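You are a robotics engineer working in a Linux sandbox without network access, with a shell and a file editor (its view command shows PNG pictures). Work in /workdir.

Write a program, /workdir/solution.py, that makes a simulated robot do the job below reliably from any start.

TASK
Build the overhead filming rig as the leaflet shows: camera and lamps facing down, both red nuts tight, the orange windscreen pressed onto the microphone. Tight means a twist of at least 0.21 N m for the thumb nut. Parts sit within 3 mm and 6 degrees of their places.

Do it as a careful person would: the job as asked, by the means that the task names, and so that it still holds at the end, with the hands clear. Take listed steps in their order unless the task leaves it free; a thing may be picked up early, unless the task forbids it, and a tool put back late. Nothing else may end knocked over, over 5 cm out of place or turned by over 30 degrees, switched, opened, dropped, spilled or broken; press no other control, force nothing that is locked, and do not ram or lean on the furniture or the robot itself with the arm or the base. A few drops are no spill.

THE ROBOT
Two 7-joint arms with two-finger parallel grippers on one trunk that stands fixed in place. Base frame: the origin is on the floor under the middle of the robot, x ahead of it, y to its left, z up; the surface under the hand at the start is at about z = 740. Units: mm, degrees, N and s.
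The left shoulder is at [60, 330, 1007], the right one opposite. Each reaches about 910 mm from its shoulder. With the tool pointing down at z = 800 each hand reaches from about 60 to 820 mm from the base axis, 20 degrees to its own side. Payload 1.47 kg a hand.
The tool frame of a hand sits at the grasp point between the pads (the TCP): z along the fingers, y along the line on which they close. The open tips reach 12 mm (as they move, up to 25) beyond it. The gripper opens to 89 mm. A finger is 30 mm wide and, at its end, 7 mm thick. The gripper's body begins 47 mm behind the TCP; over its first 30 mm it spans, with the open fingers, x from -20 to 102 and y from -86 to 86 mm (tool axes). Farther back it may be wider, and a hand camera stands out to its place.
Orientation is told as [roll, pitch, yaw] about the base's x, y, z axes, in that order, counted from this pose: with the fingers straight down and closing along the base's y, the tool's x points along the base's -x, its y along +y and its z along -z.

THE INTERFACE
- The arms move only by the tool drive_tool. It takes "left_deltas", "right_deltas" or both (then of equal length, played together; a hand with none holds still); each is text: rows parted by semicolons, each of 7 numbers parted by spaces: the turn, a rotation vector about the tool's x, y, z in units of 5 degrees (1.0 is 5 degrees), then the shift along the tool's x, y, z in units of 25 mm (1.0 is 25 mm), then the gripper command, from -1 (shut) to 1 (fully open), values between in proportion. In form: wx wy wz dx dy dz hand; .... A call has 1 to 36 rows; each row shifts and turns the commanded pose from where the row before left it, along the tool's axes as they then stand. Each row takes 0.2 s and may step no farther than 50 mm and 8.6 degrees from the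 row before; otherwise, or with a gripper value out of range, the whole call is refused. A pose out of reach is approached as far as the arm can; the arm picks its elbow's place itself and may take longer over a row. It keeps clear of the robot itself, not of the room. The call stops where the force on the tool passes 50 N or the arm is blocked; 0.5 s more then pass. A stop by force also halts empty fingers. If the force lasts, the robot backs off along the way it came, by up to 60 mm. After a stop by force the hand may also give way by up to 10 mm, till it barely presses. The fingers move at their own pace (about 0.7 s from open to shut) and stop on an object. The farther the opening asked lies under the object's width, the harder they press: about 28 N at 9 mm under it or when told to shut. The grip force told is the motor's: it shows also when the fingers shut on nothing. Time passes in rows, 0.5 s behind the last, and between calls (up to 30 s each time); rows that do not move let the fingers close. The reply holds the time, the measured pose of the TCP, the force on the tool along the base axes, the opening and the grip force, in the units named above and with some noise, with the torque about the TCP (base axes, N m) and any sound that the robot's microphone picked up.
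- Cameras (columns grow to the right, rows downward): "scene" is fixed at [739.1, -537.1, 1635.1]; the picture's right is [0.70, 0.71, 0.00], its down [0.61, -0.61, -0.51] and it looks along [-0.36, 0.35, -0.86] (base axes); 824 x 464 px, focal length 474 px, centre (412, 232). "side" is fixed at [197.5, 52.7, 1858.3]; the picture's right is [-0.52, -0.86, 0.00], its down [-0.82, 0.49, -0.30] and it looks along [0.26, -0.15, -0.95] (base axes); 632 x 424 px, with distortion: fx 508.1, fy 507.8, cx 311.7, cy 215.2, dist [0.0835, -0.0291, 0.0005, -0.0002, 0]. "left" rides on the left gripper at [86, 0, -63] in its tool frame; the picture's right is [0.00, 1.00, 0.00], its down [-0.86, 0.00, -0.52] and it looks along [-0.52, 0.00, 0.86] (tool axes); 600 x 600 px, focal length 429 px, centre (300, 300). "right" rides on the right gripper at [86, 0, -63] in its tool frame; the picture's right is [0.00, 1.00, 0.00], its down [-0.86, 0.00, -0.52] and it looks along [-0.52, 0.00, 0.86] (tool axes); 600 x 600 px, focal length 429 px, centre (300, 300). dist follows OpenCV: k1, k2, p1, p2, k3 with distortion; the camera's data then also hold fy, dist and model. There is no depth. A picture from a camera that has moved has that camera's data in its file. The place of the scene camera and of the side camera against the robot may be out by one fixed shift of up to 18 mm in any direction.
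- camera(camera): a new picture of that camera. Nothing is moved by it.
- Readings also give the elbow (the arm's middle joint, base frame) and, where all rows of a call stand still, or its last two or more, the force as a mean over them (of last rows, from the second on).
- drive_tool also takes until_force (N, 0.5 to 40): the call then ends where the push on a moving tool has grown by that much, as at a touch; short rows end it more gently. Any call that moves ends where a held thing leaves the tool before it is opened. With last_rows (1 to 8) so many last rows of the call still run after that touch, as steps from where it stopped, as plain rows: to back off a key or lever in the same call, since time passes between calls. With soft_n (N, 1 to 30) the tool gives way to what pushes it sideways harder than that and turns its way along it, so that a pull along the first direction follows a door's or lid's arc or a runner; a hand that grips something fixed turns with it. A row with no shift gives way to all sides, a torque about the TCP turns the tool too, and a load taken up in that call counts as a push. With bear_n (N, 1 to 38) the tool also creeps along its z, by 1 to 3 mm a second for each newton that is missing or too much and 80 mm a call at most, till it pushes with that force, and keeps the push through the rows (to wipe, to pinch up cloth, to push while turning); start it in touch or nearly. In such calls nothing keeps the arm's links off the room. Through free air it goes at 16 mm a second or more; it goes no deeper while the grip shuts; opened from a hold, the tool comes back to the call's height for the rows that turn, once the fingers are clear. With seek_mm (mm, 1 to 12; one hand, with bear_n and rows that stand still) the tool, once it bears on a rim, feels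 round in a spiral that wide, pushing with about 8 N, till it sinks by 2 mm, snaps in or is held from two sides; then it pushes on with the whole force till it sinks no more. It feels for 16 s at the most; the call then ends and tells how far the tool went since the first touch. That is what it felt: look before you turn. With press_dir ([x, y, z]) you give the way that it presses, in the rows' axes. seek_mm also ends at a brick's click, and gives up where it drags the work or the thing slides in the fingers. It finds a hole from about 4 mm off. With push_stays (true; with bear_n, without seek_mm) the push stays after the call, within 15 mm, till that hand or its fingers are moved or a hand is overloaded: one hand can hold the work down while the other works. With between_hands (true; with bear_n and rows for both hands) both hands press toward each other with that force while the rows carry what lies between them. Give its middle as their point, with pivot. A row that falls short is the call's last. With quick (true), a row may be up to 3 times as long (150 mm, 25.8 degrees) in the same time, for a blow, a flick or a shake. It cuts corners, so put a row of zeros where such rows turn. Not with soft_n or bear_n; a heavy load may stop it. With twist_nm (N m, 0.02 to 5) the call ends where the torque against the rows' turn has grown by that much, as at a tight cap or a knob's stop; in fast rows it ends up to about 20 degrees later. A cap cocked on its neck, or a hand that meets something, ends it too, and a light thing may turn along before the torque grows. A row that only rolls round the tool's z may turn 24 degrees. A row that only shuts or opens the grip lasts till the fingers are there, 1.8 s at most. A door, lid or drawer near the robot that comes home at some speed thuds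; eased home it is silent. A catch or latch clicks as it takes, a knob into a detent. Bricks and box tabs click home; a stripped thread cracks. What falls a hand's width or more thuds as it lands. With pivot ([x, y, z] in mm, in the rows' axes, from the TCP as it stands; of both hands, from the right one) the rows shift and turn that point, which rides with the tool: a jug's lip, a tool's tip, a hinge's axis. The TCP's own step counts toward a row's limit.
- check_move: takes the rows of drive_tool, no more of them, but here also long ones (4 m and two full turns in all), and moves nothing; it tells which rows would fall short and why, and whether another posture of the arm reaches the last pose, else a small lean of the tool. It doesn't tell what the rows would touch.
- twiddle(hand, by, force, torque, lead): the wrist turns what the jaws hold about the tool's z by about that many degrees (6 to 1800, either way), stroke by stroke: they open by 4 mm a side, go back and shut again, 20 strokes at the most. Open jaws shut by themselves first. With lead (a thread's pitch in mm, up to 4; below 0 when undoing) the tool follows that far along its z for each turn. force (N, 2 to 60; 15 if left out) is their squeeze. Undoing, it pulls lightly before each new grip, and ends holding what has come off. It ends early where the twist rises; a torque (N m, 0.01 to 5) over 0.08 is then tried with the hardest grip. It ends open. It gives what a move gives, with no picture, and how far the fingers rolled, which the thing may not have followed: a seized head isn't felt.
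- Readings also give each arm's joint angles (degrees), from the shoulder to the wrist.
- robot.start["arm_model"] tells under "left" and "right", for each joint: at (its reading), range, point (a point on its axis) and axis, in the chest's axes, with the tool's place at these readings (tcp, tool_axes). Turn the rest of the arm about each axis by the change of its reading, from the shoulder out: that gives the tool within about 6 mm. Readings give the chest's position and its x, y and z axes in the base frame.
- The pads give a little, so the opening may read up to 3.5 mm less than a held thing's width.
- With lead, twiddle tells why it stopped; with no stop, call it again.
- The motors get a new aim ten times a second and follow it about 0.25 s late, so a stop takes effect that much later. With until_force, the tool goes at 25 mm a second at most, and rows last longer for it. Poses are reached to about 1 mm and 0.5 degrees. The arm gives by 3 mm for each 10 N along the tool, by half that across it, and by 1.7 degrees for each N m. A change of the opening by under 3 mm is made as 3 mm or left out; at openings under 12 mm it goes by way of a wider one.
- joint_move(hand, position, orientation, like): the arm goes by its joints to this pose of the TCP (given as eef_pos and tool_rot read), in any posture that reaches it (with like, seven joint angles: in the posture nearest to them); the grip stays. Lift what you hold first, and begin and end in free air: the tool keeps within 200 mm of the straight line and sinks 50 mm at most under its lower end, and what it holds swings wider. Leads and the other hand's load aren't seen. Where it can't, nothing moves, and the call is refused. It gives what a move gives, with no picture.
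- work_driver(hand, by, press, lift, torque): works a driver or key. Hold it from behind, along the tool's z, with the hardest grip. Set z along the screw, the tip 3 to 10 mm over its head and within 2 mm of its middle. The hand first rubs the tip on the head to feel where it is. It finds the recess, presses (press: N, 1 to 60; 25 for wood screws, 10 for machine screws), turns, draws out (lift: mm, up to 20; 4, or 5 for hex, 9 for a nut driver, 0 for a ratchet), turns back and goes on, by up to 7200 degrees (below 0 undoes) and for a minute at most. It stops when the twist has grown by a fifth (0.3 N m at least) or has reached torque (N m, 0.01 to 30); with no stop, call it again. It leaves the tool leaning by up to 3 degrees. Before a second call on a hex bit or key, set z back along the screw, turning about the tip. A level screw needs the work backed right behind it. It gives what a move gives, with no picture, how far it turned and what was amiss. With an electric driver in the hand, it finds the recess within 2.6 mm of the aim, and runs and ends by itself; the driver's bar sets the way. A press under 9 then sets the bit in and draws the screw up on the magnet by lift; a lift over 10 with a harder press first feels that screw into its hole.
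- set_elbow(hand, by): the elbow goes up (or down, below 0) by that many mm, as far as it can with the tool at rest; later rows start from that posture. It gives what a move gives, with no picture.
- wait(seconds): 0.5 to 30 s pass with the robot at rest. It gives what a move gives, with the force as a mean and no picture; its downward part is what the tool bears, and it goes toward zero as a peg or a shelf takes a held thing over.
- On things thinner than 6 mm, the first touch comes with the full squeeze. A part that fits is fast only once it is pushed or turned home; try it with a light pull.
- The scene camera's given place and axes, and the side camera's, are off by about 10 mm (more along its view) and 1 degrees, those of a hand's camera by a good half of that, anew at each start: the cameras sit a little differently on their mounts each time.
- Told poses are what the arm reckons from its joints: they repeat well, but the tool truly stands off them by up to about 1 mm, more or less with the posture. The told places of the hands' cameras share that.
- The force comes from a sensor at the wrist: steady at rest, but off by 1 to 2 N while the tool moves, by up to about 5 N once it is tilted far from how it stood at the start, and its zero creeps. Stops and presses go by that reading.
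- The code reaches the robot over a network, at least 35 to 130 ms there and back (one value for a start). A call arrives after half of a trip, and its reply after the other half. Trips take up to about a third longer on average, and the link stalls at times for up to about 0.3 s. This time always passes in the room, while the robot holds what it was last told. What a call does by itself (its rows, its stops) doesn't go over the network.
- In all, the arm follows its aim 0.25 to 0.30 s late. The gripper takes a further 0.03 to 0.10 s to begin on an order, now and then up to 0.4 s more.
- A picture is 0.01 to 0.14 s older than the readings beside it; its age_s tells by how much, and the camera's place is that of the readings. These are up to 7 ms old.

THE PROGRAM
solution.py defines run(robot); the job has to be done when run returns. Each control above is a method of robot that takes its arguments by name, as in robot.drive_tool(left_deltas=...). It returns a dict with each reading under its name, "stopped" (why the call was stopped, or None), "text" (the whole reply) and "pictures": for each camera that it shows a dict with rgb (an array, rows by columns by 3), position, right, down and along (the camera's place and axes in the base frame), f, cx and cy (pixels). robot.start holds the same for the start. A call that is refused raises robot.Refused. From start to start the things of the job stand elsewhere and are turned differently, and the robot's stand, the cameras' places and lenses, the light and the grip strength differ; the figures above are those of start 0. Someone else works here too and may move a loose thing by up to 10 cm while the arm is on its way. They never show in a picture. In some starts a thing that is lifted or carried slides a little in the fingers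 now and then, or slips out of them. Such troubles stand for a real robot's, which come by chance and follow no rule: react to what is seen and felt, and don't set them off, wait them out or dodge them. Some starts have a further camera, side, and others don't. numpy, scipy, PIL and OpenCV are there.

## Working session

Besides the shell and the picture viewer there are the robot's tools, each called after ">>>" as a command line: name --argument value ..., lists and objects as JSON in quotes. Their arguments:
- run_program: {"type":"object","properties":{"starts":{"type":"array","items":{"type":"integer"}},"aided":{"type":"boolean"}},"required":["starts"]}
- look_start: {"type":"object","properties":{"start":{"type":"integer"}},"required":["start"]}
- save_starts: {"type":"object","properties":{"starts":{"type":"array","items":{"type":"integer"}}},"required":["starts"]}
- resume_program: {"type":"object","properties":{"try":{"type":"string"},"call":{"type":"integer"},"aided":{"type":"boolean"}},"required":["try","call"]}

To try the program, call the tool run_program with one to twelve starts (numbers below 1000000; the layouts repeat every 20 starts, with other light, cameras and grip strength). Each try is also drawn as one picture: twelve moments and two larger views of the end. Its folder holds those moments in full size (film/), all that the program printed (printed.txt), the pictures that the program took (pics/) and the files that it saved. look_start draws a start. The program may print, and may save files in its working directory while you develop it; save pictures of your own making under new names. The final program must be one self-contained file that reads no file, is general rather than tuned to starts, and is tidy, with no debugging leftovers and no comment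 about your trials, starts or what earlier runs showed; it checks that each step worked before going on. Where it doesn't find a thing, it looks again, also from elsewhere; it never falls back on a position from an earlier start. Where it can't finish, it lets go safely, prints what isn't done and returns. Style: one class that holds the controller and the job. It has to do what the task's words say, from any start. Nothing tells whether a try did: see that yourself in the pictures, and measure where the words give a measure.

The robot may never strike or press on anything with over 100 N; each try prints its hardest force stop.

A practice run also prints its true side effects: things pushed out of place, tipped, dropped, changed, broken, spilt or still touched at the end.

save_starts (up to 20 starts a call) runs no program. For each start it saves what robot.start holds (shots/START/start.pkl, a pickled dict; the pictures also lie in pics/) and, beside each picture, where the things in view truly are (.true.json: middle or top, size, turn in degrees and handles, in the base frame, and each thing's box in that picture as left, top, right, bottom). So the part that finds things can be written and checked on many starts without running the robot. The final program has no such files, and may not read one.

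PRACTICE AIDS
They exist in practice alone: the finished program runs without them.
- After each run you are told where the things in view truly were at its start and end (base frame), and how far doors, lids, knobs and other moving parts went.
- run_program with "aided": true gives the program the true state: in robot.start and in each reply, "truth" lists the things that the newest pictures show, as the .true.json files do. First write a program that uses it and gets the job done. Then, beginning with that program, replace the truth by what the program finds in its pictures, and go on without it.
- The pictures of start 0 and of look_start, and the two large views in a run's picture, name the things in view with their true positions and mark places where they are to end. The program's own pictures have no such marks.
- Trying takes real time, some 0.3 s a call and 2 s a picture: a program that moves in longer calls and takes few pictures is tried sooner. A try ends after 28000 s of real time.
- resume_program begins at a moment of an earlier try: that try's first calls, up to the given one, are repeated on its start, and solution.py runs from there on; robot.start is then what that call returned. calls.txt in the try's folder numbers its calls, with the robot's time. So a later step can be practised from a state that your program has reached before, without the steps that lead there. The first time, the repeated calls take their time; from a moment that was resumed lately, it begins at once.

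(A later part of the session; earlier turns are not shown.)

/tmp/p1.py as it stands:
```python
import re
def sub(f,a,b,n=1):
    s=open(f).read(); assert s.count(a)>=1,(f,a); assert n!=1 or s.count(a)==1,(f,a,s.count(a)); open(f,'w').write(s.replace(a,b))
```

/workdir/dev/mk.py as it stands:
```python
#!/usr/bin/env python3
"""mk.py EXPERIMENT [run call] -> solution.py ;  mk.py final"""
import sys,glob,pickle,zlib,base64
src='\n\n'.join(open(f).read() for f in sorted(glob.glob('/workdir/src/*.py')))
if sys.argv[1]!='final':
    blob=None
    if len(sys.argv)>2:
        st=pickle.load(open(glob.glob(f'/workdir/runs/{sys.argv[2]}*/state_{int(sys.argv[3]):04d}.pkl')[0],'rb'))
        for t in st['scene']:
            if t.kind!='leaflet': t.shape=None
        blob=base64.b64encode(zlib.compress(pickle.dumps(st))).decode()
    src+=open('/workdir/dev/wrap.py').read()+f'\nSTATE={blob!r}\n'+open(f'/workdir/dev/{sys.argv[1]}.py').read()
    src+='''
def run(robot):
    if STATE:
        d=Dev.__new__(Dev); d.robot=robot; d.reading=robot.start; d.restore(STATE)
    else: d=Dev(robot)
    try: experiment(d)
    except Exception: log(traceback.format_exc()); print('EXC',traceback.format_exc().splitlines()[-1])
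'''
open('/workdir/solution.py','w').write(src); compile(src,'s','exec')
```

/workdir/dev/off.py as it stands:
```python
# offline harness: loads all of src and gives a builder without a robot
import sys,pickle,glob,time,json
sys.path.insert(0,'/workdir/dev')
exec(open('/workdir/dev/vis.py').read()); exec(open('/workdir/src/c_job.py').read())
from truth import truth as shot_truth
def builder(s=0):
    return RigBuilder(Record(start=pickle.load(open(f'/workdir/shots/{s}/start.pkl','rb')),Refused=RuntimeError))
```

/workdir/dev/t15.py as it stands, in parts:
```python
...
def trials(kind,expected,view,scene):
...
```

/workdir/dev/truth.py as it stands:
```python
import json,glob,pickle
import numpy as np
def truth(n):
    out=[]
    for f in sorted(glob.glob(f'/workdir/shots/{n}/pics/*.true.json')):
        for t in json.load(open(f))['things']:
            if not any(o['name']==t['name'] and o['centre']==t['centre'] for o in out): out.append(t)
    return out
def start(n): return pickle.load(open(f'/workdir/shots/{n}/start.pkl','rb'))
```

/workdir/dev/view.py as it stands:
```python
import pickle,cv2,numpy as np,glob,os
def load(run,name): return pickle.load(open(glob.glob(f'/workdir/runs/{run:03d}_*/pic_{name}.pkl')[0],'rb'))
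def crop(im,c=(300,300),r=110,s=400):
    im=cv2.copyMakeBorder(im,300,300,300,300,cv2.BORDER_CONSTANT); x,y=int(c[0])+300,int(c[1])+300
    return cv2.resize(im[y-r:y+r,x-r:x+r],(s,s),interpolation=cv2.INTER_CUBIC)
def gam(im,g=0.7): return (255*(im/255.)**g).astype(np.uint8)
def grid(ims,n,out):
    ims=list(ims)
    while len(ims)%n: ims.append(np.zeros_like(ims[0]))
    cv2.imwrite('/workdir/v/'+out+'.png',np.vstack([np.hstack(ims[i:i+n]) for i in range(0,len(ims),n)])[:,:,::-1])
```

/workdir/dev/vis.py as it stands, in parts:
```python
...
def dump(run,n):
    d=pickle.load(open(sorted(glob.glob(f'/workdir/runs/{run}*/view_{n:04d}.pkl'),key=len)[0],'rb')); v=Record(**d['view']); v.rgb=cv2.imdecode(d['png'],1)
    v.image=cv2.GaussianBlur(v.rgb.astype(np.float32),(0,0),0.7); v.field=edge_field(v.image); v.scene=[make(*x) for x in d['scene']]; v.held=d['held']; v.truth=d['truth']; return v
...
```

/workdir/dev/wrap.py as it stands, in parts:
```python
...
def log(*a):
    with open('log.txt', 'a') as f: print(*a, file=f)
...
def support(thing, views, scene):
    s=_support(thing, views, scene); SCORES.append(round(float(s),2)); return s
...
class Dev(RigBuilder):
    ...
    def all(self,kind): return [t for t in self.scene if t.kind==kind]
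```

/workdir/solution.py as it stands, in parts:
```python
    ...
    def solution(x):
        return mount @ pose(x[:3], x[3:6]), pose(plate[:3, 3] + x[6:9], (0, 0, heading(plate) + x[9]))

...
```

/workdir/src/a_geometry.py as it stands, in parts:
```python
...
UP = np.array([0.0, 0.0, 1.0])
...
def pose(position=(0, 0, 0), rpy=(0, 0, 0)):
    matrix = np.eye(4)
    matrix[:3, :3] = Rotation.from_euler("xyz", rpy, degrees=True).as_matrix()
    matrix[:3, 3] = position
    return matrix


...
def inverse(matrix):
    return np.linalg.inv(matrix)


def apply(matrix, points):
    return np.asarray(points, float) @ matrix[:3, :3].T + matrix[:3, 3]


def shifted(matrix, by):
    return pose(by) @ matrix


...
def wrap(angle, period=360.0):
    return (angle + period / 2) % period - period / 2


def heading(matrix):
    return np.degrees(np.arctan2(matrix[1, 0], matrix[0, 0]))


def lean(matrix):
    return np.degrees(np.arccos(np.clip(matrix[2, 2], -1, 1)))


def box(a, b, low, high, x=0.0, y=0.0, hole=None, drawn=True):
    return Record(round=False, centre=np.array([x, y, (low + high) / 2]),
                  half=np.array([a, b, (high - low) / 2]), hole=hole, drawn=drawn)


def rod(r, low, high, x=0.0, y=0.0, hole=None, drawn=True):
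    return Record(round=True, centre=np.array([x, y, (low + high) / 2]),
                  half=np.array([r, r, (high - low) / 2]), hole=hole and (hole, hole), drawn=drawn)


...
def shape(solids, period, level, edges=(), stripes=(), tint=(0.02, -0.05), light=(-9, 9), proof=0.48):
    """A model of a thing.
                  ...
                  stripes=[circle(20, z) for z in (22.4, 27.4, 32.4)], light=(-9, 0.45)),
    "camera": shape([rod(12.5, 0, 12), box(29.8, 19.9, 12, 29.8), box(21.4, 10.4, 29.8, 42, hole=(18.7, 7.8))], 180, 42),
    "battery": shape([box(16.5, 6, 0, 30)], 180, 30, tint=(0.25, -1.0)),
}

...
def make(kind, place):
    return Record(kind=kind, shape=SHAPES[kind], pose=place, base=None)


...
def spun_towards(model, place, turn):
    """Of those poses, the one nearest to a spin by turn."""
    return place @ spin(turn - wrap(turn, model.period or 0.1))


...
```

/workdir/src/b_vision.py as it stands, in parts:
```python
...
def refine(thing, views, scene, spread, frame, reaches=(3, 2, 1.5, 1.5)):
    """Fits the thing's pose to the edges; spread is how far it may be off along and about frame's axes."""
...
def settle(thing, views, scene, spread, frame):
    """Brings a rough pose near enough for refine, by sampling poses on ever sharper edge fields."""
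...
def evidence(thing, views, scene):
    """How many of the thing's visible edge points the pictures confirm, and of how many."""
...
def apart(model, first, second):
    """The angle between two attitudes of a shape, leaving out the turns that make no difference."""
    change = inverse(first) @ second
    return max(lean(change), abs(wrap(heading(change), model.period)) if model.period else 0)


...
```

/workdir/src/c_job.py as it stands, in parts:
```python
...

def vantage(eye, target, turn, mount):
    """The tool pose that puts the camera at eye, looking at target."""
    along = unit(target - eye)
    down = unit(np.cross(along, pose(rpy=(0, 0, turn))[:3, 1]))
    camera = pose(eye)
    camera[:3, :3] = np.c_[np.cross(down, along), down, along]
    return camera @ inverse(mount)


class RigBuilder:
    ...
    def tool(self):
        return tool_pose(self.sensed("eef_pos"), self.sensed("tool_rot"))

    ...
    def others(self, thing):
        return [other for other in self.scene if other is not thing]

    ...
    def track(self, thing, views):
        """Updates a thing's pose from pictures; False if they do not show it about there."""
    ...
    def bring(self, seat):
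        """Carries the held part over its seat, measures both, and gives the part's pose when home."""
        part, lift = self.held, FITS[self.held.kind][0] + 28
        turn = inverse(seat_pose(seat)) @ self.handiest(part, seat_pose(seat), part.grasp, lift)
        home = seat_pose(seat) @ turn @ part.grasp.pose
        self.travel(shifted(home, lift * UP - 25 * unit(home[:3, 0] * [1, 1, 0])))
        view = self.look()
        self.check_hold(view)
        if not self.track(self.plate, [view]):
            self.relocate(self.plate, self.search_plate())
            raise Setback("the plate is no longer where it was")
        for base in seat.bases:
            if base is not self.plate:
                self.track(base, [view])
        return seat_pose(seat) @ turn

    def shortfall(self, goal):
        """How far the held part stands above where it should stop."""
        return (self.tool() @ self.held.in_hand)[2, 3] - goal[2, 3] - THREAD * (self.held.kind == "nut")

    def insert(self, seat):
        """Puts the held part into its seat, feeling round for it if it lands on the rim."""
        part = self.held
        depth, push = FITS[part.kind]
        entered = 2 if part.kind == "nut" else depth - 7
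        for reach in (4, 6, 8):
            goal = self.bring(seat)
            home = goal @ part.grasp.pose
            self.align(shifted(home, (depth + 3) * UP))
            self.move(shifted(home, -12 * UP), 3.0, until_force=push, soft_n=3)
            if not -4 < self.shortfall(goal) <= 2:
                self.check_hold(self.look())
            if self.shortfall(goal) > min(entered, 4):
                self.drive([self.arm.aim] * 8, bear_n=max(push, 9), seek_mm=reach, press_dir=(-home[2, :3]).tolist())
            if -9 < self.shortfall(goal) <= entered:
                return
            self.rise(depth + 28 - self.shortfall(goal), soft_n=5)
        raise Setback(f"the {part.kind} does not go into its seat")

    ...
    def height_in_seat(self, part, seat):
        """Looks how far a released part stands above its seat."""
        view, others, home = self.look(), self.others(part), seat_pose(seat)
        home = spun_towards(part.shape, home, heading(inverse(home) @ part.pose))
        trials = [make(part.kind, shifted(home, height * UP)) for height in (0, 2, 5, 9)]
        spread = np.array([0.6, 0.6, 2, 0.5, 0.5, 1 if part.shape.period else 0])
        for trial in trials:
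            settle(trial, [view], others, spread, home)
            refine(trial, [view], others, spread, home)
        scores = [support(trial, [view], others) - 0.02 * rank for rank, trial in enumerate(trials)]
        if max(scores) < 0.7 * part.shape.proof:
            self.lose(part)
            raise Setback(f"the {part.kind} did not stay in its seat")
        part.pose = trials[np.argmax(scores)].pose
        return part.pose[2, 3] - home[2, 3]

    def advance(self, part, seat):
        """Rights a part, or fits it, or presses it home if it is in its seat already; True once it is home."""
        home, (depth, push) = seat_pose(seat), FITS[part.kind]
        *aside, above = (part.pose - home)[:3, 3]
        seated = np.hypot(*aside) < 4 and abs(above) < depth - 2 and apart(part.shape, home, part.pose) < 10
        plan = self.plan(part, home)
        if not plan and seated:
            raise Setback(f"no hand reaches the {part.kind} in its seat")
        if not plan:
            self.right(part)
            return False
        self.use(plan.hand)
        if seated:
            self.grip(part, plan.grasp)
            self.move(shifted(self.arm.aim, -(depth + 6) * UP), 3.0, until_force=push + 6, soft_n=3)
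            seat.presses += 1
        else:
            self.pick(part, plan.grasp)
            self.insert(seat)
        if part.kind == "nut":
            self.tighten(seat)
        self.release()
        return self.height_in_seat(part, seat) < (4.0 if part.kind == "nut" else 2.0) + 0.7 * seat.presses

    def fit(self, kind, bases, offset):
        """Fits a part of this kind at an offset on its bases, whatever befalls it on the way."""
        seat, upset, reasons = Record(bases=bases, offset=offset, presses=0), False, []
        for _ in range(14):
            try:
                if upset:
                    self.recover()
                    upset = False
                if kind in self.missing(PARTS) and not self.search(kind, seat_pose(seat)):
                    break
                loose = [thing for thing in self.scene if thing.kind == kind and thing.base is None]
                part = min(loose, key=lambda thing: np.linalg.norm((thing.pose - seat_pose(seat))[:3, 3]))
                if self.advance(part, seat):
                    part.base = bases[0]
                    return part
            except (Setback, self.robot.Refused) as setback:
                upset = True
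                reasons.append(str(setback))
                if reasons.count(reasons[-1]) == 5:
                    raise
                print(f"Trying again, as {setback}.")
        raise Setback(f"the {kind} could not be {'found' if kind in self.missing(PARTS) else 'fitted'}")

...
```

```bash
cd /workdir; cat > dev/t28.py <<'E'
# plate tracking in the pictures over the seat, for several priors
exec(open('/workdir/dev/vis.py').read())
from multiprocessing import Pool
import re
cv2.setNumThreads(1)
def one(a):
    run,n=a; v=dump(run,n); kind,ih=v.held; P=v.tool@ih
    held=min((t for t in v.scene if t.kind==kind),key=lambda t:-np.linalg.norm(t.pose[:3,3]-P[:3,3])*0+ (0 if kind in('bridge','camera','battery','microphone','recorder','windscreen') else -t.pose[2,3]*0))
    same=[t for t in v.scene if t.kind==kind]; held=max(same,key=lambda t:np.linalg.norm((t.pose-v.scene[0].pose)[:2,3])); held.pose=P
    plate=v.scene[0]; others=v.scene[1:]; frame=pose(plate.pose[:3,3])
    T=[t for t in v.truth if t['name']=='filming plate']
    out=[run,n,kind,evidence(plate,[v],others)[1],support(plate,[v],others)]
    for turn in (2.0,0.5):
        spread=np.array([2,2,.7,0,0,turn]); trials=[make('plate',plate.pose),make('plate',plate.pose)]
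        settle(trials[1],[v],others,1.5*spread,frame)
        for t in trials: refine(t,[v],others,spread,frame)
        sc=[support(t,[v],others) for t in trials]; b=trials[int(sc[1]>sc[0]+.03)]
        out+= [max(sc),wrap(heading(b.pose)-heading(plate.pose)),np.linalg.norm((b.pose-plate.pose)[:2,3])]
    return out
jobs=[]
for f in sorted(glob.glob('/workdir/runs/033*/log.txt')):
    last=None
    for l in open(f):
        m=re.match(r'  #(\d+) picture',l)
        if m: last=int(m[1])
        if l.startswith('track plate'): jobs.append((f.split('/')[-2],last))
with Pool(2) as p: R=p.map(one,jobs,4)
R.sort(key=lambda r:r[3])
for r in R[:14]+R[-2:]: print(r[:3],np.array(r[3:]))
A=np.array([r[3:] for r in R]); print(np.quantile(np.abs(A),(0,.05,.5,.95,1),axis=0))
E
OMP_NUM_THREADS=1 python3 dev/t28.py
```

```text
['033_start114', 428, 'bridge'] [16.    0.53  0.61  1.6   2.04  0.58  0.98  1.98]
['033_start114', 549, 'nut'] [23.    0.11  0.56 -1.63  1.59  0.56 -1.62  1.58]
['033_start122', 1291, 'diffuser'] [28.    0.68  0.71  0.05  0.21  0.71  0.04  0.21]
['033_start115', 804, 'diffuser'] [34.    0.59  0.73  0.    0.75  0.73  0.    0.75]
['033_start122', 975, 'nut'] [37.    0.78  0.78 -0.    0.33  0.78  0.    0.32]
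['033_start113', 504, 'nut'] [40.    0.68  0.76  0.09  0.34  0.76  0.08  0.35]
['033_start119', 502, 'nut'] [40.    0.76  0.76 -0.06  0.23  0.76 -0.04  0.2 ]
['033_start126', 502, 'nut'] [40.    0.2   0.76 -0.01  1.05  0.76 -0.01  1.05]
['033_start120', 812, 'diffuser'] [44.    0.79  0.79  0.33  0.95  0.79  0.28  0.87]
['033_start117', 669, 'diffuser'] [45.    0.76  0.79 -0.01  0.15  0.79 -0.    0.15]
['033_start113', 656, 'diffuser'] [46.    0.78  0.78 -0.01  0.24  0.78 -0.01  0.24]
['033_start116', 760, 'diffuser'] [46.    0.73  0.8  -0.05  0.73  0.8  -0.05  0.72]
['033_start112', 1264, 'battery'] [47.    0.72  0.79 -0.01  0.51  0.79 -0.    0.51]
['033_start118', 713, 'diffuser'] [47.    0.72  0.75 -0.01  0.57  0.73 -0.01  0.57]
['033_start116', 375, 'bridge'] [271.     0.89   0.88   0.     0.03   0.88   0.     0.03]
['033_start120', 427, 'bridge'] [271.     0.92   0.93  -0.01   0.26   0.93  -0.01   0.26]
[[ 16.     0.06   0.56   0.     0.03   0.56   0.     0.03]
 [ 44.1    0.27   0.75   0.     0.09   0.75   0.     0.09]
 [108.     0.79   0.88   0.03   0.45   0.88   0.03   0.45]
 [202.4    0.93   0.93   0.22   1.57   0.93   0.21   1.56]
 [271.     0.94   0.96   1.63   2.46   0.96   1.62   2.47]]
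```

```bash
cd /workdir; python3 - <<'E'
exec(open('/tmp/p1.py').read())
f='src/c_job.py'
sub(f,'''def vantage(eye''','''def proud(part, home):
    """How far the part, at its worst point, stands above where it belongs."""
    home = spun_towards(part.shape, home, heading(inverse(home) @ part.pose))
    return (apply(part.pose, part.shape.surface) - apply(home, part.shape.surface))[:, 2].max()


def vantage(eye''')
sub(f,'''        if not self.track(self.plate, [view]):
            self.relocate''','''        plate_shows = evidence(self.plate, [view], self.others(self.plate))[1] > 25
        if plate_shows and not self.track(self.plate, [view]):
            self.relocate''')
sub(f,'''entered = 2 if part.kind == "nut" else depth - 7''','''entered = {"nut": 2, "bridge": 4}.get(part.kind, depth - 7)''')
sub(f,'''if -9 < self.shortfall(goal) <= entered''','''if -6 < self.shortfall(goal) <= entered''')
sub(f,'''        trials = [make(part.kind, shifted(home, height * UP)) for height in (0, 2, 5, 9)]
''','''        stands = [(0, 0), (2, 0), (5, 0), (9, 0)] + [(9, -4), (9, 4)] * (part.kind == "bridge")
        trials = [make(part.kind, home @ pose(height * UP, (0, pitch, 0))) for height, pitch in stands]
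''')
sub(f,'''        return part.pose[2, 3] - home[2, 3]
''','''        return proud(part, home)
''')
sub(f,'''        *aside, above = (part.pose - home)[:3, 3]
        seated = np.hypot(*aside) < 4 and abs(above) < depth - 2 and apart(part.shape, home, part.pose) < 10
''','''        seated = (np.linalg.norm((part.pose - home)[:2, 3]) < 4 and abs(proud(part, home)) < depth - 2
                  and apart(part.shape, home, part.pose) < 10)
''')
sub(f,'''        return self.height_in_seat(part, seat) < (4.0 if part.kind == "nut" else 2.0) + 0.7 * seat.presses''',
'''        return self.height_in_seat(part, seat) < (4.0 if part.kind == "nut" else 2.0) + 0.7 * min(seat.presses, 3)''')
E
cat > dev/t29.py <<'E'
# height_in_seat again on the saved pictures
exec(open('/workdir/dev/off.py').read())
from multiprocessing import Pool
import re
cv2.setNumThreads(1)
def one(a):
    run,n,old=a; v=dump(run,n); b=builder(); b.scene=v.scene; b.look=lambda:v
    part=[t for t in v.scene if t.kind=='bridge'][0]
    seat=Record(bases=[t for t in v.scene if t.kind=='post'],offset=(0,0,160))
    return run,n,old,round(b.height_in_seat(part,seat),1),round(lean(part.pose),1)
jobs=[]
for f in sorted(glob.glob('/workdir/runs/033*/log.txt')+glob.glob('/workdir/runs/029*/log.txt')):
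    for l in open(f):
        m=re.match(r'  #(\d+) picture',l)
        if m: last=int(m[1])
        if l.startswith('SEAT bridge'): jobs.append((f.split('/')[-2],last,l.split()[2]))
with Pool(2) as p:
    for r in p.map(one,jobs): print(r)
E
OMP_NUM_THREADS=1 python3 dev/t29.py
```

```text
('029_start100', 199, '-0.8', np.float64(-0.4), np.float64(0.2))
('029_start101', 198, '-0.5', np.float64(0.2), np.float64(0.3))
('029_start102', 208, '-0.3', np.float64(0.1), np.float64(0.2))
('029_start103', 217, '-1.0', np.float64(-0.3), np.float64(0.3))
('029_start104', 196, '-0.6', np.float64(0.1), np.float64(0.3))
('029_start105', 295, '0.1', np.float64(0.4), np.float64(0.2))
('029_start107', 212, '0.2', np.float64(1.3), np.float64(0.4))
('029_start108', 200, '0.5', np.float64(0.8), np.float64(0.2))
('029_start109', 209, '-0.2', np.float64(0.3), np.float64(0.3))
('029_start110', 199, '0.7', np.float64(1.2), np.float64(0.2))
('029_start111', 258, '-0.3', np.float64(0.2), np.float64(0.2))
('029_start26', 200, '-0.0', np.float64(0.4), np.float64(0.2))
('033_start112', 348, '-0.4', np.float64(-0.1), np.float64(0.2))
('033_start113', 327, '-1.5', np.float64(-1.0), np.float64(0.2))
('033_start114', 439, '3.6', np.float64(17.4), np.float64(3.7))
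('033_start114', 454, '3.3', np.float64(18.5), np.float64(4.1))
('033_start114', 469, '4.2', np.float64(17.8), np.float64(3.9))
('033_start114', 484, '3.7', np.float64(18.7), np.float64(4.1))
('033_start115', 306, '-0.3', np.float64(0.1), np.float64(0.2))
('033_start116', 383, '-0.1', np.float64(0.4), np.float64(0.2))
('033_start117', 256, '-0.9', np.float64(-0.1), np.float64(0.3))
('033_start118', 295, '-0.9', np.float64(-0.8), np.float64(0.1))
('033_start119', 358, '0.0', np.float64(0.7), np.float64(0.3))
('033_start120', 435, '-0.6', np.float64(-0.1), np.float64(0.2))
('033_start121', 430, '0.5', np.float64(1.1), np.float64(0.3))
('033_start122', 733, '0.3', np.float64(1.0), np.float64(0.3))
('033_start126', 339, '0.3', np.float64(0.8), np.float64(0.2))
```

```bash
cd /workdir; cat dev/e7.py; cat > dev/e9.py <<'E'
def experiment(d):
    d.chance=d.lift_chance=0
    bridge=d.fit('bridge',d.all('post'),(0,0,160)); log('END')
E
python3 dev/mk.py e9 033_start114 368; sed -n 366,370p runs/033_start114/calls.txt | cut -c1-150
```

```text
def experiment(d):
    bridge=d.all('bridge')[0]
    for at in d.far_first(bridge, [(125, 0, 8), (-125, 0, 8)]): d.fit("nut", [bridge], at)
366 556.4 s drive_tool
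367 557.5 s wait
368 557.6 s camera
369 559.2 s drive_tool
370 560.3 s joint_move
```

>>> resume_program --try "033_start114" --call 368 --aided true

```text
start 114: the program ran to its end; ended at 594 s after 27 calls; force stops 0; side effects: none; picture: runs/034_start114/film.png
truly, at the start (base frame, mm): filming plate middle [443.0, 30.0, 764.0], turned -83.0 degrees; camera bridge middle [548.0, 417.0, 763.0], turned 179.0 degrees; square post middle [563.0, 313.0, 833.0], turned -99.0 degrees; lamp diffuser middle [441.0, -225.0, 756.0], turned -86.0 degrees; puck lamp middle [546.0, -218.0, 764.0], turned -86.0 degrees; square post middle [554.0, 249.0, 833.0], turned -99.0 degrees; lamp diffuser middle [445.0, -299.0, 756.0], turned -86.0 degrees; puck lamp middle [550.0, -293.0, 764.0], turned -86.0 degrees; video camera middle [342.0, -251.0, 765.0], turned -86.0 degrees; camera battery middle [349.0, -366.0, 759.0], turned -86.0 degrees; sound recorder middle [503.0, -371.0, 770.0], turned 4.0 degrees; microphone middle [465.0, 262.0, 784.0], turned -99.0 degrees; thumb nut middle [342.0, 352.0, 752.0], turned -99.0 degrees; thumb nut middle [331.0, 285.0, 752.0], turned -99.0 degrees; microphone windscreen middle [425.0, 334.0, 761.0], turned -99.0 degrees; camera tray middle [450.0, -299.0, 748.0], turned -86.0 degrees
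truly, at the end (base frame, mm): filming plate middle [443.0, 30.0, 764.0], turned -83.0 degrees; camera bridge middle [469.0, 32.0, 924.0], turned 97.0 degrees; square post middle [454.0, 157.0, 845.0], turned -84.0 degrees; lamp diffuser middle [441.0, -225.0, 756.0], turned -86.0 degrees; puck lamp middle [546.0, -218.0, 764.0], turned -86.0 degrees; square post middle [482.0, -91.0, 845.0], turned -84.0 degrees; lamp diffuser middle [445.0, -299.0, 756.0], turned -86.0 degrees; puck lamp middle [550.0, -293.0, 764.0], turned -86.0 degrees; video camera middle [342.0, -251.0, 765.0], turned -86.0 degrees; camera battery middle [349.0, -366.0, 759.0], turned -86.0 degrees; sound recorder middle [363.0, 116.0, 782.0], turned 97.0 degrees; microphone middle [384.0, -77.0, 796.0], turned -67.0 degrees; thumb nut middle [342.0, 352.0, 752.0], turned -99.0 degrees; thumb nut middle [332.0, 285.0, 752.0], turned -99.0 degrees; microphone windscreen middle [384.0, -77.0, 836.0], turned 168.0 degrees; camera tray middle [450.0, -299.0, 748.0], turned -86.0 degrees
```

```bash
cd /workdir; dev/ls 034; awk 'length>120{print FILENAME":"FNR": "length}' src/*.py
```

```text
PLAN bridge ('left', 'w', 49, 'tilt', 0) 0.1s
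track bridge True [0.9, 0.91] [548.9 417.  754.6] [  0.6   4.2 178.6] moved [-0.2  0.5  0.6] [-0.3 -0.1  0.1] vs truth [0.3 0.2 0.2] tilt 4/4
hold bridge 0.82 0.83 d[ 0.2 -0.   0.1] r[-0.   0.1 -0.2] vs truth [-0.1 -0.4 -0.5] tilt 4/4
hold bridge 0.81 0.82 d[-0.1  0.   0.1] r[ 0.1 -0.1  0.1] vs truth [-0.4  0.   0. ] tilt 0/0
track post False [0.0, 0.0] [481.8 -91.6 756.2] [   0.1   -0.2 -173.6] moved [0. 0. 0.] [-0. -0.  0.] vs truth [ 0.1 -0.5  0.2] tilt 0/0
track post False [0.0, 0.0] [453.2 156.3 756.1] [   0.1   -0.  -173.5] moved [0. 0. 0.] [-0.  0. -0.] vs truth [ 0.2 -0.6  0.1] tilt 0/0
SHORT bridge -0.1
held 18.9 s
SEAT bridge -0.1 [0.83, 0.83, 0.83, 0.83, 0.38, 0.35] vs truth [-0.3 -0.1  0.5] tilt 0/0
== checkpoint 395 bridge
END
src/a_geometry.py:258: 121
```

```bash
cd /workdir; python3 - <<'E'
exec(open('/tmp/p1.py').read())
sub('src/a_geometry.py','''    "camera": shape([rod(12.5, 0, 12), box(29.8, 19.9, 12, 29.8), box(21.4, 10.4, 29.8, 42, hole=(18.7, 7.8))], 180, 42),
''','''    "camera": shape([rod(12.5, 0, 12), box(29.8, 19.9, 12, 29.8), box(21.4, 10.4, 29.8, 42, hole=(18.7, 7.8))],
                    180, 42),
''')
sub('src/c_job.py','''        except (Setback, self.robot.Refused) as setback:
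            done = ''','''        except Exception as setback:
            done = ''')
E
python3 dev/mk.py final; python3 -m pyflakes solution.py 2>&1 | head; python3 - <<'E'
import ast,re,collections
s=open('/workdir/solution.py').read(); t=ast.parse(s)
names=[n.name for n in ast.walk(t) if isinstance(n,(ast.FunctionDef,ast.ClassDef))]+[x.id for n in t.body if isinstance(n,ast.Assign) for x in n.targets]
for n in names:
    c=len(re.findall(r'\b'+n+r'\b',s))
    if c<2: print('unused',n)
for f in ast.walk(t):
    if isinstance(f,ast.FunctionDef):
        st={n.id for n in ast.walk(f) if isinstance(n,ast.Name) and isinstance(n.ctx,ast.Store)}|{a.arg for a in f.args.args}
        ld={n.id for n in ast.walk(f) if isinstance(n,ast.Name) and isinstance(n.ctx,ast.Load)}
        u=st-ld-{'_','self'}
        if u: print(f.name,u)
print(len(s.splitlines()),max(map(len,s.splitlines())))
print([l for l in s.splitlines() if '#' in l and '-----' not in l])
E
mkdir -p bak/src_2000 && cp src/*.py bak/src_2000/
```

```text
python3.13: No module named pyflakes
unused __init__
1683 120
["# Ways to hold a part: the hand's turn about the part's z, the width there, the fingertips' least height.", '# How deep a part goes into its seat, and the push that takes it home.', "SIDE_ROOM = 335.0  # how far to the side of its tray's middle an arm may go"]
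```

>>> run_program --starts '[200,201,202,203,204,205,206,207,208,209]'

```text
start 200: the program ran to its end; ended at 883 s after 577 calls; force stops 0; side effects: none; picture: runs/035_start200/film.png
truly, at the start (base frame, mm): filming plate middle [450.0, -28.0, 764.0], turned -176.0 degrees; camera bridge middle [477.0, 367.0, 757.0], turned 1.0 degrees; square post middle [519.0, 210.0, 833.0], turned -89.0 degrees; lamp diffuser middle [383.0, -296.0, 756.0], turned -85.0 degrees; puck lamp middle [488.0, -287.0, 764.0], turned -85.0 degrees; square post middle [521.0, 145.0, 833.0], turned -89.0 degrees; lamp diffuser middle [390.0, -371.0, 756.0], turned -85.0 degrees; puck lamp middle [494.0, -362.0, 764.0], turned -85.0 degrees; video camera middle [285.0, -324.0, 765.0], turned -85.0 degrees; camera battery middle [295.0, -439.0, 759.0], turned -85.0 degrees; sound recorder middle [449.0, -441.0, 770.0], turned 5.0 degrees; microphone middle [431.0, 143.0, 784.0], turned -89.0 degrees; thumb nut middle [294.0, 210.0, 752.0], turned -89.0 degrees; thumb nut middle [296.0, 142.0, 752.0], turned -89.0 degrees; microphone windscreen middle [379.0, 207.0, 761.0], turned -89.0 degrees; frame tray middle [409.0, 228.0, 754.0], turned -89.0 degrees
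truly, at the end (base frame, mm): filming plate middle [450.0, -28.0, 764.0], turned -176.0 degrees; camera bridge middle [452.0, -53.0, 924.0], turned -176.0 degrees; square post middle [328.0, -62.0, 845.0], turned -177.0 degrees; lamp diffuser middle [522.0, -48.0, 920.0], turned 160.0 degrees; puck lamp middle [522.0, -48.0, 937.0], turned 142.0 degrees; square post middle [577.0, -44.0, 845.0], turned -87.0 degrees; lamp diffuser middle [383.0, -58.0, 920.0], turned -127.0 degrees; puck lamp middle [383.0, -58.0, 937.0], turned -37.0 degrees; video camera middle [452.0, -53.0, 933.0], turned 4.0 degrees; camera battery middle [452.0, -53.0, 957.0], turned 5.0 degrees; sound recorder middle [541.0, 49.0, 782.0], turned 4.0 degrees; microphone middle [346.0, 35.0, 796.0], turned -101.0 degrees; thumb nut middle [328.0, -62.0, 932.0], turned -176.0 degrees; thumb nut middle [577.0, -45.0, 932.0], turned -132.0 degrees; microphone windscreen middle [346.0, 35.0, 836.0], turned 20.0 degrees; camera tray middle [394.0, -370.0, 748.0], turned -85.0 degrees
The rig is built.

start 201: the program ran to its end; ended at 1079 s after 774 calls; force stops 0; side effects: none; picture: runs/035_start201/film.png
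truly, at the start (base frame, mm): filming plate middle [535.0, 109.0, 764.0], turned -6.0 degrees; camera bridge middle [489.0, 567.0, 761.0], turned -40.0 degrees; square post middle [648.0, 418.0, 833.0], turned -89.0 degrees; lamp diffuser middle [544.0, -87.0, 756.0], turned -88.0 degrees; puck lamp middle [649.0, -84.0, 764.0], turned -88.0 degrees; square post middle [649.0, 353.0, 833.0], turned -89.0 degrees; lamp diffuser middle [546.0, -162.0, 756.0], turned -88.0 degrees; puck lamp middle [651.0, -159.0, 764.0], turned -88.0 degrees; video camera middle [445.0, -110.0, 765.0], turned -88.0 degrees; camera battery middle [448.0, -225.0, 759.0], turned -88.0 degrees; sound recorder middle [601.0, -236.0, 770.0], turned 2.0 degrees; microphone middle [559.0, 351.0, 784.0], turned -89.0 degrees; thumb nut middle [423.0, 418.0, 752.0], turned -89.0 degrees; thumb nut middle [424.0, 350.0, 752.0], turned -89.0 degrees; microphone windscreen middle [508.0, 415.0, 761.0], turned -89.0 degrees; camera tray middle [551.0, -162.0, 748.0], turned -88.0 degrees
truly, at the end (base frame, mm): filming plate middle [535.0, 109.0, 764.0], turned -6.0 degrees; camera bridge middle [538.0, 135.0, 924.0], turned 174.0 degrees; square post middle [413.0, 148.0, 845.0], turned 172.0 degrees; lamp diffuser middle [607.0, 128.0, 920.0], turned -140.0 degrees; puck lamp middle [607.0, 127.0, 937.0], turned -121.0 degrees; square post middle [662.0, 121.0, 845.0], turned 174.0 degrees; lamp diffuser middle [469.0, 143.0, 920.0], turned -127.0 degrees; puck lamp middle [470.0, 143.0, 937.0], turned 53.0 degrees; video camera middle [538.0, 136.0, 933.0], turned 174.0 degrees; camera battery middle [539.0, 136.0, 957.0], turned 174.0 degrees; sound recorder middle [433.0, 50.0,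 782.0], turned -6.0 degrees; microphone middle [627.0, 29.0, 796.0], turned -96.0 degrees; thumb nut middle [413.0, 148.0, 932.0], turned 171.0 degrees; thumb nut middle [662.0, 121.0, 932.0], turned 175.0 degrees; microphone windscreen middle [627.0, 29.0, 836.0], turned 70.0 degrees; frame tray middle [537.0, 435.0, 754.0], turned -89.0 degrees
The rig is built.

start 202: the program ran to its end; ended at 1034 s after 692 calls; force stops 0; side effects: none; picture: runs/035_start202/film.png
truly, at the start (base frame, mm): filming plate middle [574.0, 115.0, 764.0], turned 83.0 degrees; camera bridge middle [566.0, 500.0, 764.0], turned -1.0 degrees; square post middle [675.0, 414.0, 833.0], turned -91.0 degrees; lamp diffuser middle [554.0, -131.0, 756.0], turned -91.0 degrees; puck lamp middle [659.0, -133.0, 764.0], turned -91.0 degrees; square post middle [675.0, 349.0, 833.0], turned -91.0 degrees; lamp diffuser middle [553.0, -206.0, 756.0], turned -91.0 degrees; puck lamp middle [658.0, -208.0, 764.0], turned -91.0 degrees; video camera middle [454.0, -150.0, 765.0], turned -91.0 degrees; camera battery middle [452.0, -265.0, 759.0], turned -91.0 degrees; sound recorder middle [605.0, -282.0, 770.0], turned -1.0 degrees; microphone middle [585.0, 350.0, 784.0], turned -91.0 degrees; thumb nut middle [450.0, 421.0, 752.0], turned -91.0 degrees; thumb nut middle [450.0, 353.0, 752.0], turned -91.0 degrees; microphone windscreen middle [535.0, 415.0, 761.0], turned -91.0 degrees; camera tray middle [558.0, -206.0, 748.0], turned -91.0 degrees
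truly, at the end (base frame, mm): filming plate middle [574.0, 115.0, 764.0], turned 83.0 degrees; camera bridge middle [549.0, 119.0, 924.0], turned -98.0 degrees; square post middle [533.0, -5.0, 845.0], turned 81.0 degrees; lamp diffuser middle [559.0, 189.0, 920.0], turned 7.0 degrees; puck lamp middle [559.0, 189.0, 937.0], turned -100.0 degrees; square post middle [565.0, 243.0, 845.0], turned -99.0 degrees; lamp diffuser middle [541.0, 50.0, 920.0], turned -7.0 degrees; puck lamp middle [541.0, 50.0, 937.0], turned -40.0 degrees; video camera middle [550.0, 119.0, 933.0], turned -98.0 degrees; camera battery middle [550.0, 119.0, 957.0], turned -97.0 degrees; sound recorder middle [631.0, 12.0, 782.0], turned 83.0 degrees; microphone middle [656.0, 205.0, 796.0], turned 113.0 degrees; thumb nut middle [533.0, -5.0, 932.0], turned 138.0 degrees; thumb nut middle [565.0, 243.0, 932.0], turned -150.0 degrees; microphone windscreen middle [656.0, 205.0, 836.0], turned -127.0 degrees; frame tray middle [566.0, 435.0, 754.0], turned -91.0 degrees
Trying again, as the post slipped in the fingers.
The rig is built.

start 203: the program ran to its end; ended at 1249 s after 752 calls; force stops 0; side effects: none; picture: runs/035_start203/film.png
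truly, at the start (base frame, mm): filming plate middle [633.0, 75.0, 764.0], turned -178.0 degrees; camera bridge middle [496.0, 448.0, 764.0], turned -10.0 degrees; square post middle [542.0, 342.0, 833.0], turned -91.0 degrees; lamp diffuser middle [451.0, -206.0, 756.0], turned -90.0 degrees; puck lamp middle [556.0, -206.0, 764.0], turned -90.0 degrees; square post middle [541.0, 277.0, 833.0], turned -91.0 degrees; lamp diffuser middle [451.0, -281.0, 756.0], turned -90.0 degrees; puck lamp middle [556.0, -281.0, 764.0], turned -90.0 degrees; video camera middle [351.0, -227.0, 765.0], turned -90.0 degrees; camera battery middle [351.0, -342.0, 759.0], turned -90.0 degrees; sound recorder middle [504.0, -356.0, 770.0], turned 0.0 degrees; microphone middle [451.0, 278.0, 784.0], turned -91.0 degrees; thumb nut middle [317.0, 350.0, 752.0], turned -91.0 degrees; thumb nut middle [316.0, 282.0, 752.0], turned -91.0 degrees; microphone windscreen middle [402.0, 344.0, 761.0], turned -91.0 degrees; filming rig leaflet middle [780.0, -287.0, 873.0], turned -99.0 degrees
truly, at the end (base frame, mm): filming plate middle [633.0, 75.0, 764.0], turned -178.0 degrees; camera bridge middle [635.0, 50.0, 924.0], turned -177.0 degrees; square post middle [509.0, 45.0, 845.0], turned -179.0 degrees; lamp diffuser middle [705.0, 54.0, 920.0], turned -12.0 degrees; puck lamp middle [705.0, 54.0, 937.0], turned -134.0 degrees; square post middle [759.0, 55.0, 845.0], turned 1.0 degrees; lamp diffuser middle [565.0, 47.0, 920.0], turned -176.0 degrees; puck lamp middle [565.0, 47.0, 937.0], turned -57.0 degrees; video camera middle [635.0, 50.0, 933.0], turned 3.0 degrees; camera battery middle [635.0, 50.0, 957.0], turned 2.0 degrees; sound recorder middle [726.0, 148.0,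 782.0], turned 2.0 degrees; microphone middle [530.0, 141.0, 796.0], turned 2.0 degrees; thumb nut middle [509.0, 45.0, 932.0], turned -170.0 degrees; thumb nut middle [759.0, 55.0, 932.0], turned 14.0 degrees; microphone windscreen middle [530.0, 141.0, 836.0], turned -75.0 degrees; frame tray middle [433.0, 363.0, 754.0], turned -91.0 degrees
Trying again, as the windscreen is no longer where it was.
The rig is built.

start 204: the program ran to its end; ended at 942 s after 635 calls; force stops 0; side effects: none; picture: runs/035_start204/film.png
truly, at the start (base frame, mm): filming plate middle [451.0, -71.0, 764.0], turned -11.0 degrees; camera bridge middle [449.0, 328.0, 764.0], turned -11.0 degrees; square post middle [565.0, 231.0, 833.0], turned -84.0 degrees; lamp diffuser middle [446.0, -269.0, 756.0], turned -91.0 degrees; puck lamp middle [551.0, -271.0, 764.0], turned -91.0 degrees; square post middle [572.0, 167.0, 833.0], turned -84.0 degrees; lamp diffuser middle [445.0, -344.0, 756.0], turned -91.0 degrees; puck lamp middle [550.0, -346.0, 764.0], turned -91.0 degrees; video camera middle [346.0, -287.0, 765.0], turned -91.0 degrees; camera battery middle [344.0, -402.0, 759.0], turned -91.0 degrees; sound recorder middle [497.0, -420.0, 770.0], turned -1.0 degrees; microphone middle [482.0, 158.0, 784.0], turned -84.0 degrees; thumb nut middle [341.0, 214.0, 752.0], turned -84.0 degrees; thumb nut middle [348.0, 146.0, 752.0], turned -84.0 degrees; microphone windscreen middle [426.0, 217.0, 761.0], turned -84.0 degrees; camera tray middle [450.0, -344.0, 748.0], turned -91.0 degrees
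truly, at the end (base frame, mm): filming plate middle [451.0, -71.0, 764.0], turned -11.0 degrees; camera bridge middle [455.0, -46.0, 924.0], turned 169.0 degrees; square post middle [333.0, -22.0, 845.0], turned -102.0 degrees; lamp diffuser middle [525.0, -58.0, 920.0], turned -12.0 degrees; puck lamp middle [525.0, -58.0, 937.0], turned -25.0 degrees; square post middle [578.0, -70.0, 845.0], turned -12.0 degrees; lamp diffuser middle [387.0, -33.0, 920.0], turned -52.0 degrees; puck lamp middle [388.0, -32.0, 937.0], turned -117.0 degrees; video camera middle [456.0, -45.0, 933.0], turned -11.0 degrees; camera battery middle [456.0, -45.0, 957.0], turned -11.0 degrees; sound recorder middle [345.0, -121.0, 782.0], turned -11.0 degrees; microphone middle [535.0, -159.0, 796.0], turned 32.0 degrees; thumb nut middle [333.0, -22.0, 932.0], turned -153.0 degrees; thumb nut middle [578.0, -70.0, 932.0], turned -156.0 degrees; microphone windscreen middle [535.0, -159.0, 836.0], turned -7.0 degrees; camera tray middle [450.0, -344.0, 748.0], turned -91.0 degrees
Trying again, as the diffuser is no longer where it was.
The rig is built.

start 205: the program ran to its end; ended at 865 s after 569 calls; force stops 0; side effects: none; picture: runs/035_start205/film.png
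truly, at the start (base frame, mm): filming plate middle [501.0, 27.0, 764.0], turned -97.0 degrees; camera bridge middle [556.0, 458.0, 761.0], turned 158.0 degrees; square post middle [605.0, 308.0, 833.0], turned -91.0 degrees; lamp diffuser middle [495.0, -235.0, 756.0], turned -87.0 degrees; puck lamp middle [600.0, -229.0, 764.0], turned -87.0 degrees; square post middle [604.0, 243.0, 833.0], turned -91.0 degrees; lamp diffuser middle [499.0, -309.0, 756.0], turned -87.0 degrees; puck lamp middle [604.0, -304.0, 764.0], turned -87.0 degrees; video camera middle [396.0, -259.0, 765.0], turned -87.0 degrees; camera battery middle [402.0, -374.0, 759.0], turned -87.0 degrees; sound recorder middle [556.0, -382.0, 770.0], turned 3.0 degrees; microphone middle [514.0, 245.0, 784.0], turned -91.0 degrees; thumb nut middle [380.0, 318.0, 752.0], turned -91.0 degrees; thumb nut middle [379.0, 250.0, 752.0], turned -91.0 degrees; microphone windscreen middle [465.0, 311.0, 761.0], turned -91.0 degrees; camera tray middle [504.0, -309.0, 748.0], turned -87.0 degrees
truly, at the end (base frame, mm): filming plate middle [501.0, 27.0, 764.0], turned -97.0 degrees; camera bridge middle [526.0, 24.0, 924.0], turned 83.0 degrees; square post middle [510.0, -100.0, 845.0], turned 171.0 degrees; lamp diffuser middle [536.0, 93.0, 920.0], turned 25.0 degrees; puck lamp middle [536.0, 93.0, 937.0], turned -94.0 degrees; square post middle [542.0, 148.0, 845.0], turned -8.0 degrees; lamp diffuser middle [517.0, -46.0, 920.0], turned 101.0 degrees; puck lamp middle [518.0, -45.0, 937.0], turned -81.0 degrees; video camera middle [526.0, 24.0, 933.0], turned -97.0 degrees; camera battery middle [527.0, 25.0, 957.0], turned 83.0 degrees; microphone middle [419.0, -63.0, 796.0], turned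 -51.0 degrees; thumb nut middle [510.0, -100.0, 932.0], turned 46.0 degrees; thumb nut middle [542.0, 148.0, 932.0], turned -101.0 degrees; microphone windscreen middle [419.0, -63.0, 836.0], turned 67.0 degrees; frame tray middle [496.0, 330.0, 754.0], turned -92.0 degrees; camera tray middle [504.0, -309.0, 748.0], turned -87.0 degrees
The rig is built.

start 206: the program ran to its end; ended at 1036 s after 704 calls; force stops 0; side effects: none; picture: runs/035_start206/film.png
truly, at the start (base frame, mm): filming plate middle [543.0, -91.0, 764.0], turned 1.0 degrees; camera bridge middle [628.0, 309.0, 763.0], turned -30.0 degrees; square post middle [667.0, 167.0, 833.0], turned -94.0 degrees; lamp diffuser middle [542.0, -275.0, 756.0], turned -89.0 degrees; puck lamp middle [646.0, -273.0, 764.0], turned -89.0 degrees; square post middle [663.0, 103.0, 833.0], turned -94.0 degrees; lamp diffuser middle [543.0, -350.0, 756.0], turned -89.0 degrees; puck lamp middle [648.0, -348.0, 764.0], turned -89.0 degrees; video camera middle [442.0, -296.0, 765.0], turned -89.0 degrees; camera battery middle [444.0, -411.0, 759.0], turned -89.0 degrees; sound recorder middle [597.0, -424.0, 770.0], turned 1.0 degrees; microphone middle [573.0, 108.0, 784.0], turned -94.0 degrees; thumb nut middle [442.0, 186.0, 752.0], turned -94.0 degrees; thumb nut middle [438.0, 118.0, 752.0], turned -94.0 degrees; microphone windscreen middle [527.0, 176.0, 761.0], turned -94.0 degrees; frame tray middle [558.0, 194.0, 754.0], turned -94.0 degrees
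truly, at the end (base frame, mm): filming plate middle [543.0, -91.0, 764.0], turned 1.0 degrees; camera bridge middle [544.0, -67.0, 924.0], turned -179.0 degrees; square post middle [418.0, -68.0, 845.0], turned 0.0 degrees; lamp diffuser middle [613.0, -67.0, 920.0], turned -73.0 degrees; puck lamp middle [614.0, -66.0, 937.0], turned -30.0 degrees; square post middle [668.0, -65.0, 845.0], turned -91.0 degrees; lamp diffuser middle [474.0, -68.0, 920.0], turned -149.0 degrees; puck lamp middle [475.0, -67.0, 937.0], turned 0.0 degrees; video camera middle [544.0, -67.0, 933.0], turned -179.0 degrees; camera battery middle [544.0, -67.0, 957.0], turned 1.0 degrees; sound recorder middle [449.0, -162.0, 782.0], turned 0.0 degrees; microphone middle [644.0, -160.0, 796.0], turned -165.0 degrees; thumb nut middle [418.0, -68.0, 932.0], turned -125.0 degrees; thumb nut middle [668.0, -65.0, 932.0], turned -65.0 degrees; microphone windscreen middle [643.0, -160.0, 837.0], turned -49.0 degrees; camera tray middle [548.0, -350.0, 748.0], turned -89.0 degrees
The rig is built.

start 207: the program ran to its end; ended at 976 s after 602 calls; force stops 0; side effects: none; picture: runs/035_start207/film.png
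truly, at the start (base frame, mm): filming plate middle [448.0, 49.0, 764.0], turned -91.0 degrees; camera bridge middle [547.0, 449.0, 762.0], turned 178.0 degrees; square post middle [579.0, 351.0, 833.0], turned -100.0 degrees; lamp diffuser middle [444.0, -201.0, 756.0], turned -90.0 degrees; puck lamp middle [549.0, -201.0, 764.0], turned -90.0 degrees; square post middle [567.0, 287.0, 833.0], turned -100.0 degrees; lamp diffuser middle [444.0, -276.0, 756.0], turned -90.0 degrees; puck lamp middle [549.0, -276.0, 764.0], turned -90.0 degrees; video camera middle [344.0, -221.0, 765.0], turned -90.0 degrees; camera battery middle [344.0, -336.0, 759.0], turned -90.0 degrees; sound recorder middle [497.0, -351.0, 770.0], turned 0.0 degrees; microphone middle [478.0, 304.0, 784.0], turned -100.0 degrees; thumb nut middle [358.0, 397.0, 752.0], turned -100.0 degrees; thumb nut middle [346.0, 330.0, 752.0], turned -100.0 degrees; microphone windscreen middle [441.0, 377.0, 761.0], turned -100.0 degrees; camera tray middle [449.0, -276.0, 748.0], turned -90.0 degrees
truly, at the end (base frame, mm): filming plate middle [448.0, 49.0, 764.0], turned -91.0 degrees; camera bridge middle [474.0, 48.0, 924.0], turned 89.0 degrees; square post middle [471.0, -76.0, 845.0], turned 87.0 degrees; lamp diffuser middle [475.0, 119.0, 920.0], turned -1.0 degrees; puck lamp middle [476.0, 119.0, 937.0], turned 165.0 degrees; square post middle [476.0, 174.0, 845.0], turned 178.0 degrees; lamp diffuser middle [473.0, -21.0, 920.0], turned -106.0 degrees; puck lamp middle [474.0, -21.0, 937.0], turned -153.0 degrees; video camera middle [474.0, 48.0, 933.0], turned -91.0 degrees; camera battery middle [475.0, 48.0, 957.0], turned -91.0 degrees; sound recorder middle [380.0, 145.0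, 782.0], turned 89.0 degrees; microphone middle [376.0, -49.0, 796.0], turned 163.0 degrees; thumb nut middle [471.0, -76.0, 932.0], turned 29.0 degrees; thumb nut middle [476.0, 174.0, 932.0], turned -77.0 degrees; microphone windscreen middle [376.0, -49.0, 836.0], turned 33.0 degrees; frame tray middle [474.0, 391.0, 754.0], turned -100.0 degrees
The rig is built.

start 208: the program ran to its end; ended at 854 s after 572 calls; force stops 0; side effects: none; picture: runs/035_start208/film.png
truly, at the start (base frame, mm): filming plate middle [629.0, -72.0, 764.0], turned -93.0 degrees; camera bridge middle [552.0, 353.0, 761.0], turned 1.0 degrees; square post middle [709.0, 211.0, 833.0], turned -89.0 degrees; lamp diffuser middle [599.0, -314.0, 756.0], turned -88.0 degrees; puck lamp middle [704.0, -312.0, 764.0], turned -88.0 degrees; square post middle [710.0, 146.0, 833.0], turned -89.0 degrees; lamp diffuser middle [601.0, -389.0, 756.0], turned -88.0 degrees; puck lamp middle [706.0, -387.0, 764.0], turned -88.0 degrees; video camera middle [499.0, -337.0, 765.0], turned -88.0 degrees; camera battery middle [502.0, -452.0, 759.0], turned -88.0 degrees; sound recorder middle [656.0, -463.0, 770.0], turned 2.0 degrees; microphone middle [620.0, 144.0, 784.0], turned -89.0 degrees; thumb nut middle [484.0, 211.0, 752.0], turned -89.0 degrees; thumb nut middle [485.0, 143.0, 752.0], turned -89.0 degrees; microphone windscreen middle [569.0, 208.0, 761.0], turned -89.0 degrees; camera tray middle [606.0, -389.0, 748.0], turned -88.0 degrees
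truly, at the end (base frame, mm): filming plate middle [629.0, -72.0, 764.0], turned -93.0 degrees; camera bridge middle [655.0, -73.0, 924.0], turned -93.0 degrees; square post middle [648.0, -198.0, 845.0], turned -4.0 degrees; lamp diffuser middle [659.0, -3.0, 920.0], turned 30.0 degrees; puck lamp middle [659.0, -3.0, 937.0], turned -92.0 degrees; square post middle [660.0, 51.0, 845.0], turned -94.0 degrees; lamp diffuser middle [651.0, -143.0, 920.0], turned -107.0 degrees; puck lamp middle [652.0, -143.0, 937.0], turned -63.0 degrees; video camera middle [655.0, -73.0, 933.0], turned 87.0 degrees; camera battery middle [655.0, -72.0, 957.0], turned 87.0 degrees; sound recorder middle [564.0, 26.0, 782.0], turned 88.0 degrees; microphone middle [554.0, -168.0, 796.0], turned -60.0 degrees; thumb nut middle [648.0, -198.0, 932.0], turned -80.0 degrees; thumb nut middle [660.0, 51.0, 932.0], turned -108.0 degrees; microphone windscreen middle [554.0, -168.0, 837.0], turned 135.0 degrees; camera tray middle [606.0, -389.0, 748.0], turned -89.0 degrees
The rig is built.

start 209: the program ran to its end; ended at 951 s after 623 calls; force stops 0; side effects: none; picture: runs/035_start209/film.png
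truly, at the start (base frame, mm): filming plate middle [444.0, 19.0, 764.0], turned -88.0 degrees; camera bridge middle [467.0, 441.0, 762.0], turned -157.0 degrees; square post middle [525.0, 301.0, 833.0], turned -92.0 degrees; lamp diffuser middle [403.0, -218.0, 756.0], turned -90.0 degrees; puck lamp middle [508.0, -218.0, 764.0], turned -90.0 degrees; square post middle [522.0, 236.0, 833.0], turned -92.0 degrees; lamp diffuser middle [403.0, -293.0, 756.0], turned -90.0 degrees; puck lamp middle [508.0, -293.0, 764.0], turned -90.0 degrees; video camera middle [303.0, -238.0, 765.0], turned -90.0 degrees; camera battery middle [303.0, -353.0, 759.0], turned -90.0 degrees; sound recorder middle [456.0, -368.0, 770.0], turned 0.0 degrees; microphone middle [433.0, 239.0, 784.0], turned -92.0 degrees; thumb nut middle [301.0, 315.0, 752.0], turned -92.0 degrees; thumb nut middle [298.0, 247.0, 752.0], turned -92.0 degrees; microphone windscreen middle [385.0, 307.0, 761.0], turned -92.0 degrees; camera tray middle [408.0, -293.0, 748.0], turned -90.0 degrees
truly, at the end (base frame, mm): filming plate middle [444.0, 19.0, 764.0], turned -88.0 degrees; camera bridge middle [471.0, 20.0, 925.0], turned -88.0 degrees; square post middle [466.0, 145.0, 845.0], turned -179.0 degrees; lamp diffuser middle [472.0, -49.0, 921.0], turned 91.0 degrees; puck lamp middle [473.0, -49.0, 937.0], turned -28.0 degrees; square post middle [473.0, -105.0, 845.0], turned -89.0 degrees; lamp diffuser middle [468.0, 91.0, 921.0], turned 48.0 degrees; puck lamp middle [468.0, 91.0, 937.0], turned -14.0 degrees; video camera middle [471.0, 20.0, 933.0], turned -88.0 degrees; camera battery middle [472.0, 20.0, 957.0], turned -88.0 degrees; sound recorder middle [371.0, 112.0, 782.0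], turned 91.0 degrees; microphone middle [377.0, -83.0, 796.0], turned -84.0 degrees; thumb nut middle [468.0, 144.0, 932.0], turned 161.0 degrees; thumb nut middle [474.0, -105.0, 933.0], turned -139.0 degrees; microphone windscreen middle [377.0, -83.0, 836.0], turned 121.0 degrees; frame tray middle [416.0, 325.0, 754.0], turned -92.0 degrees
The rig is built.
```

```bash
cd /workdir; ls runs/035_start205 runs/035_start205/film; ls runs/035_start205/pics | tail -5; cat runs/035_start205/printed.txt
```

```text
runs/035_start205:
calls.txt
film
film.png
pics
printed.txt
solution.py

runs/035_start205/film:
00_0s.png
01_38s.png
02_70s.png
03_113s.png
04_157s.png
05_221s.png
06_278s.png
07_386s.png
08_529s.png
09_687s.png
10_763s.png
11_865s.png
605_right.png
611_right.json
611_right.png
619_right.json
619_right.png
The rig is built.
```

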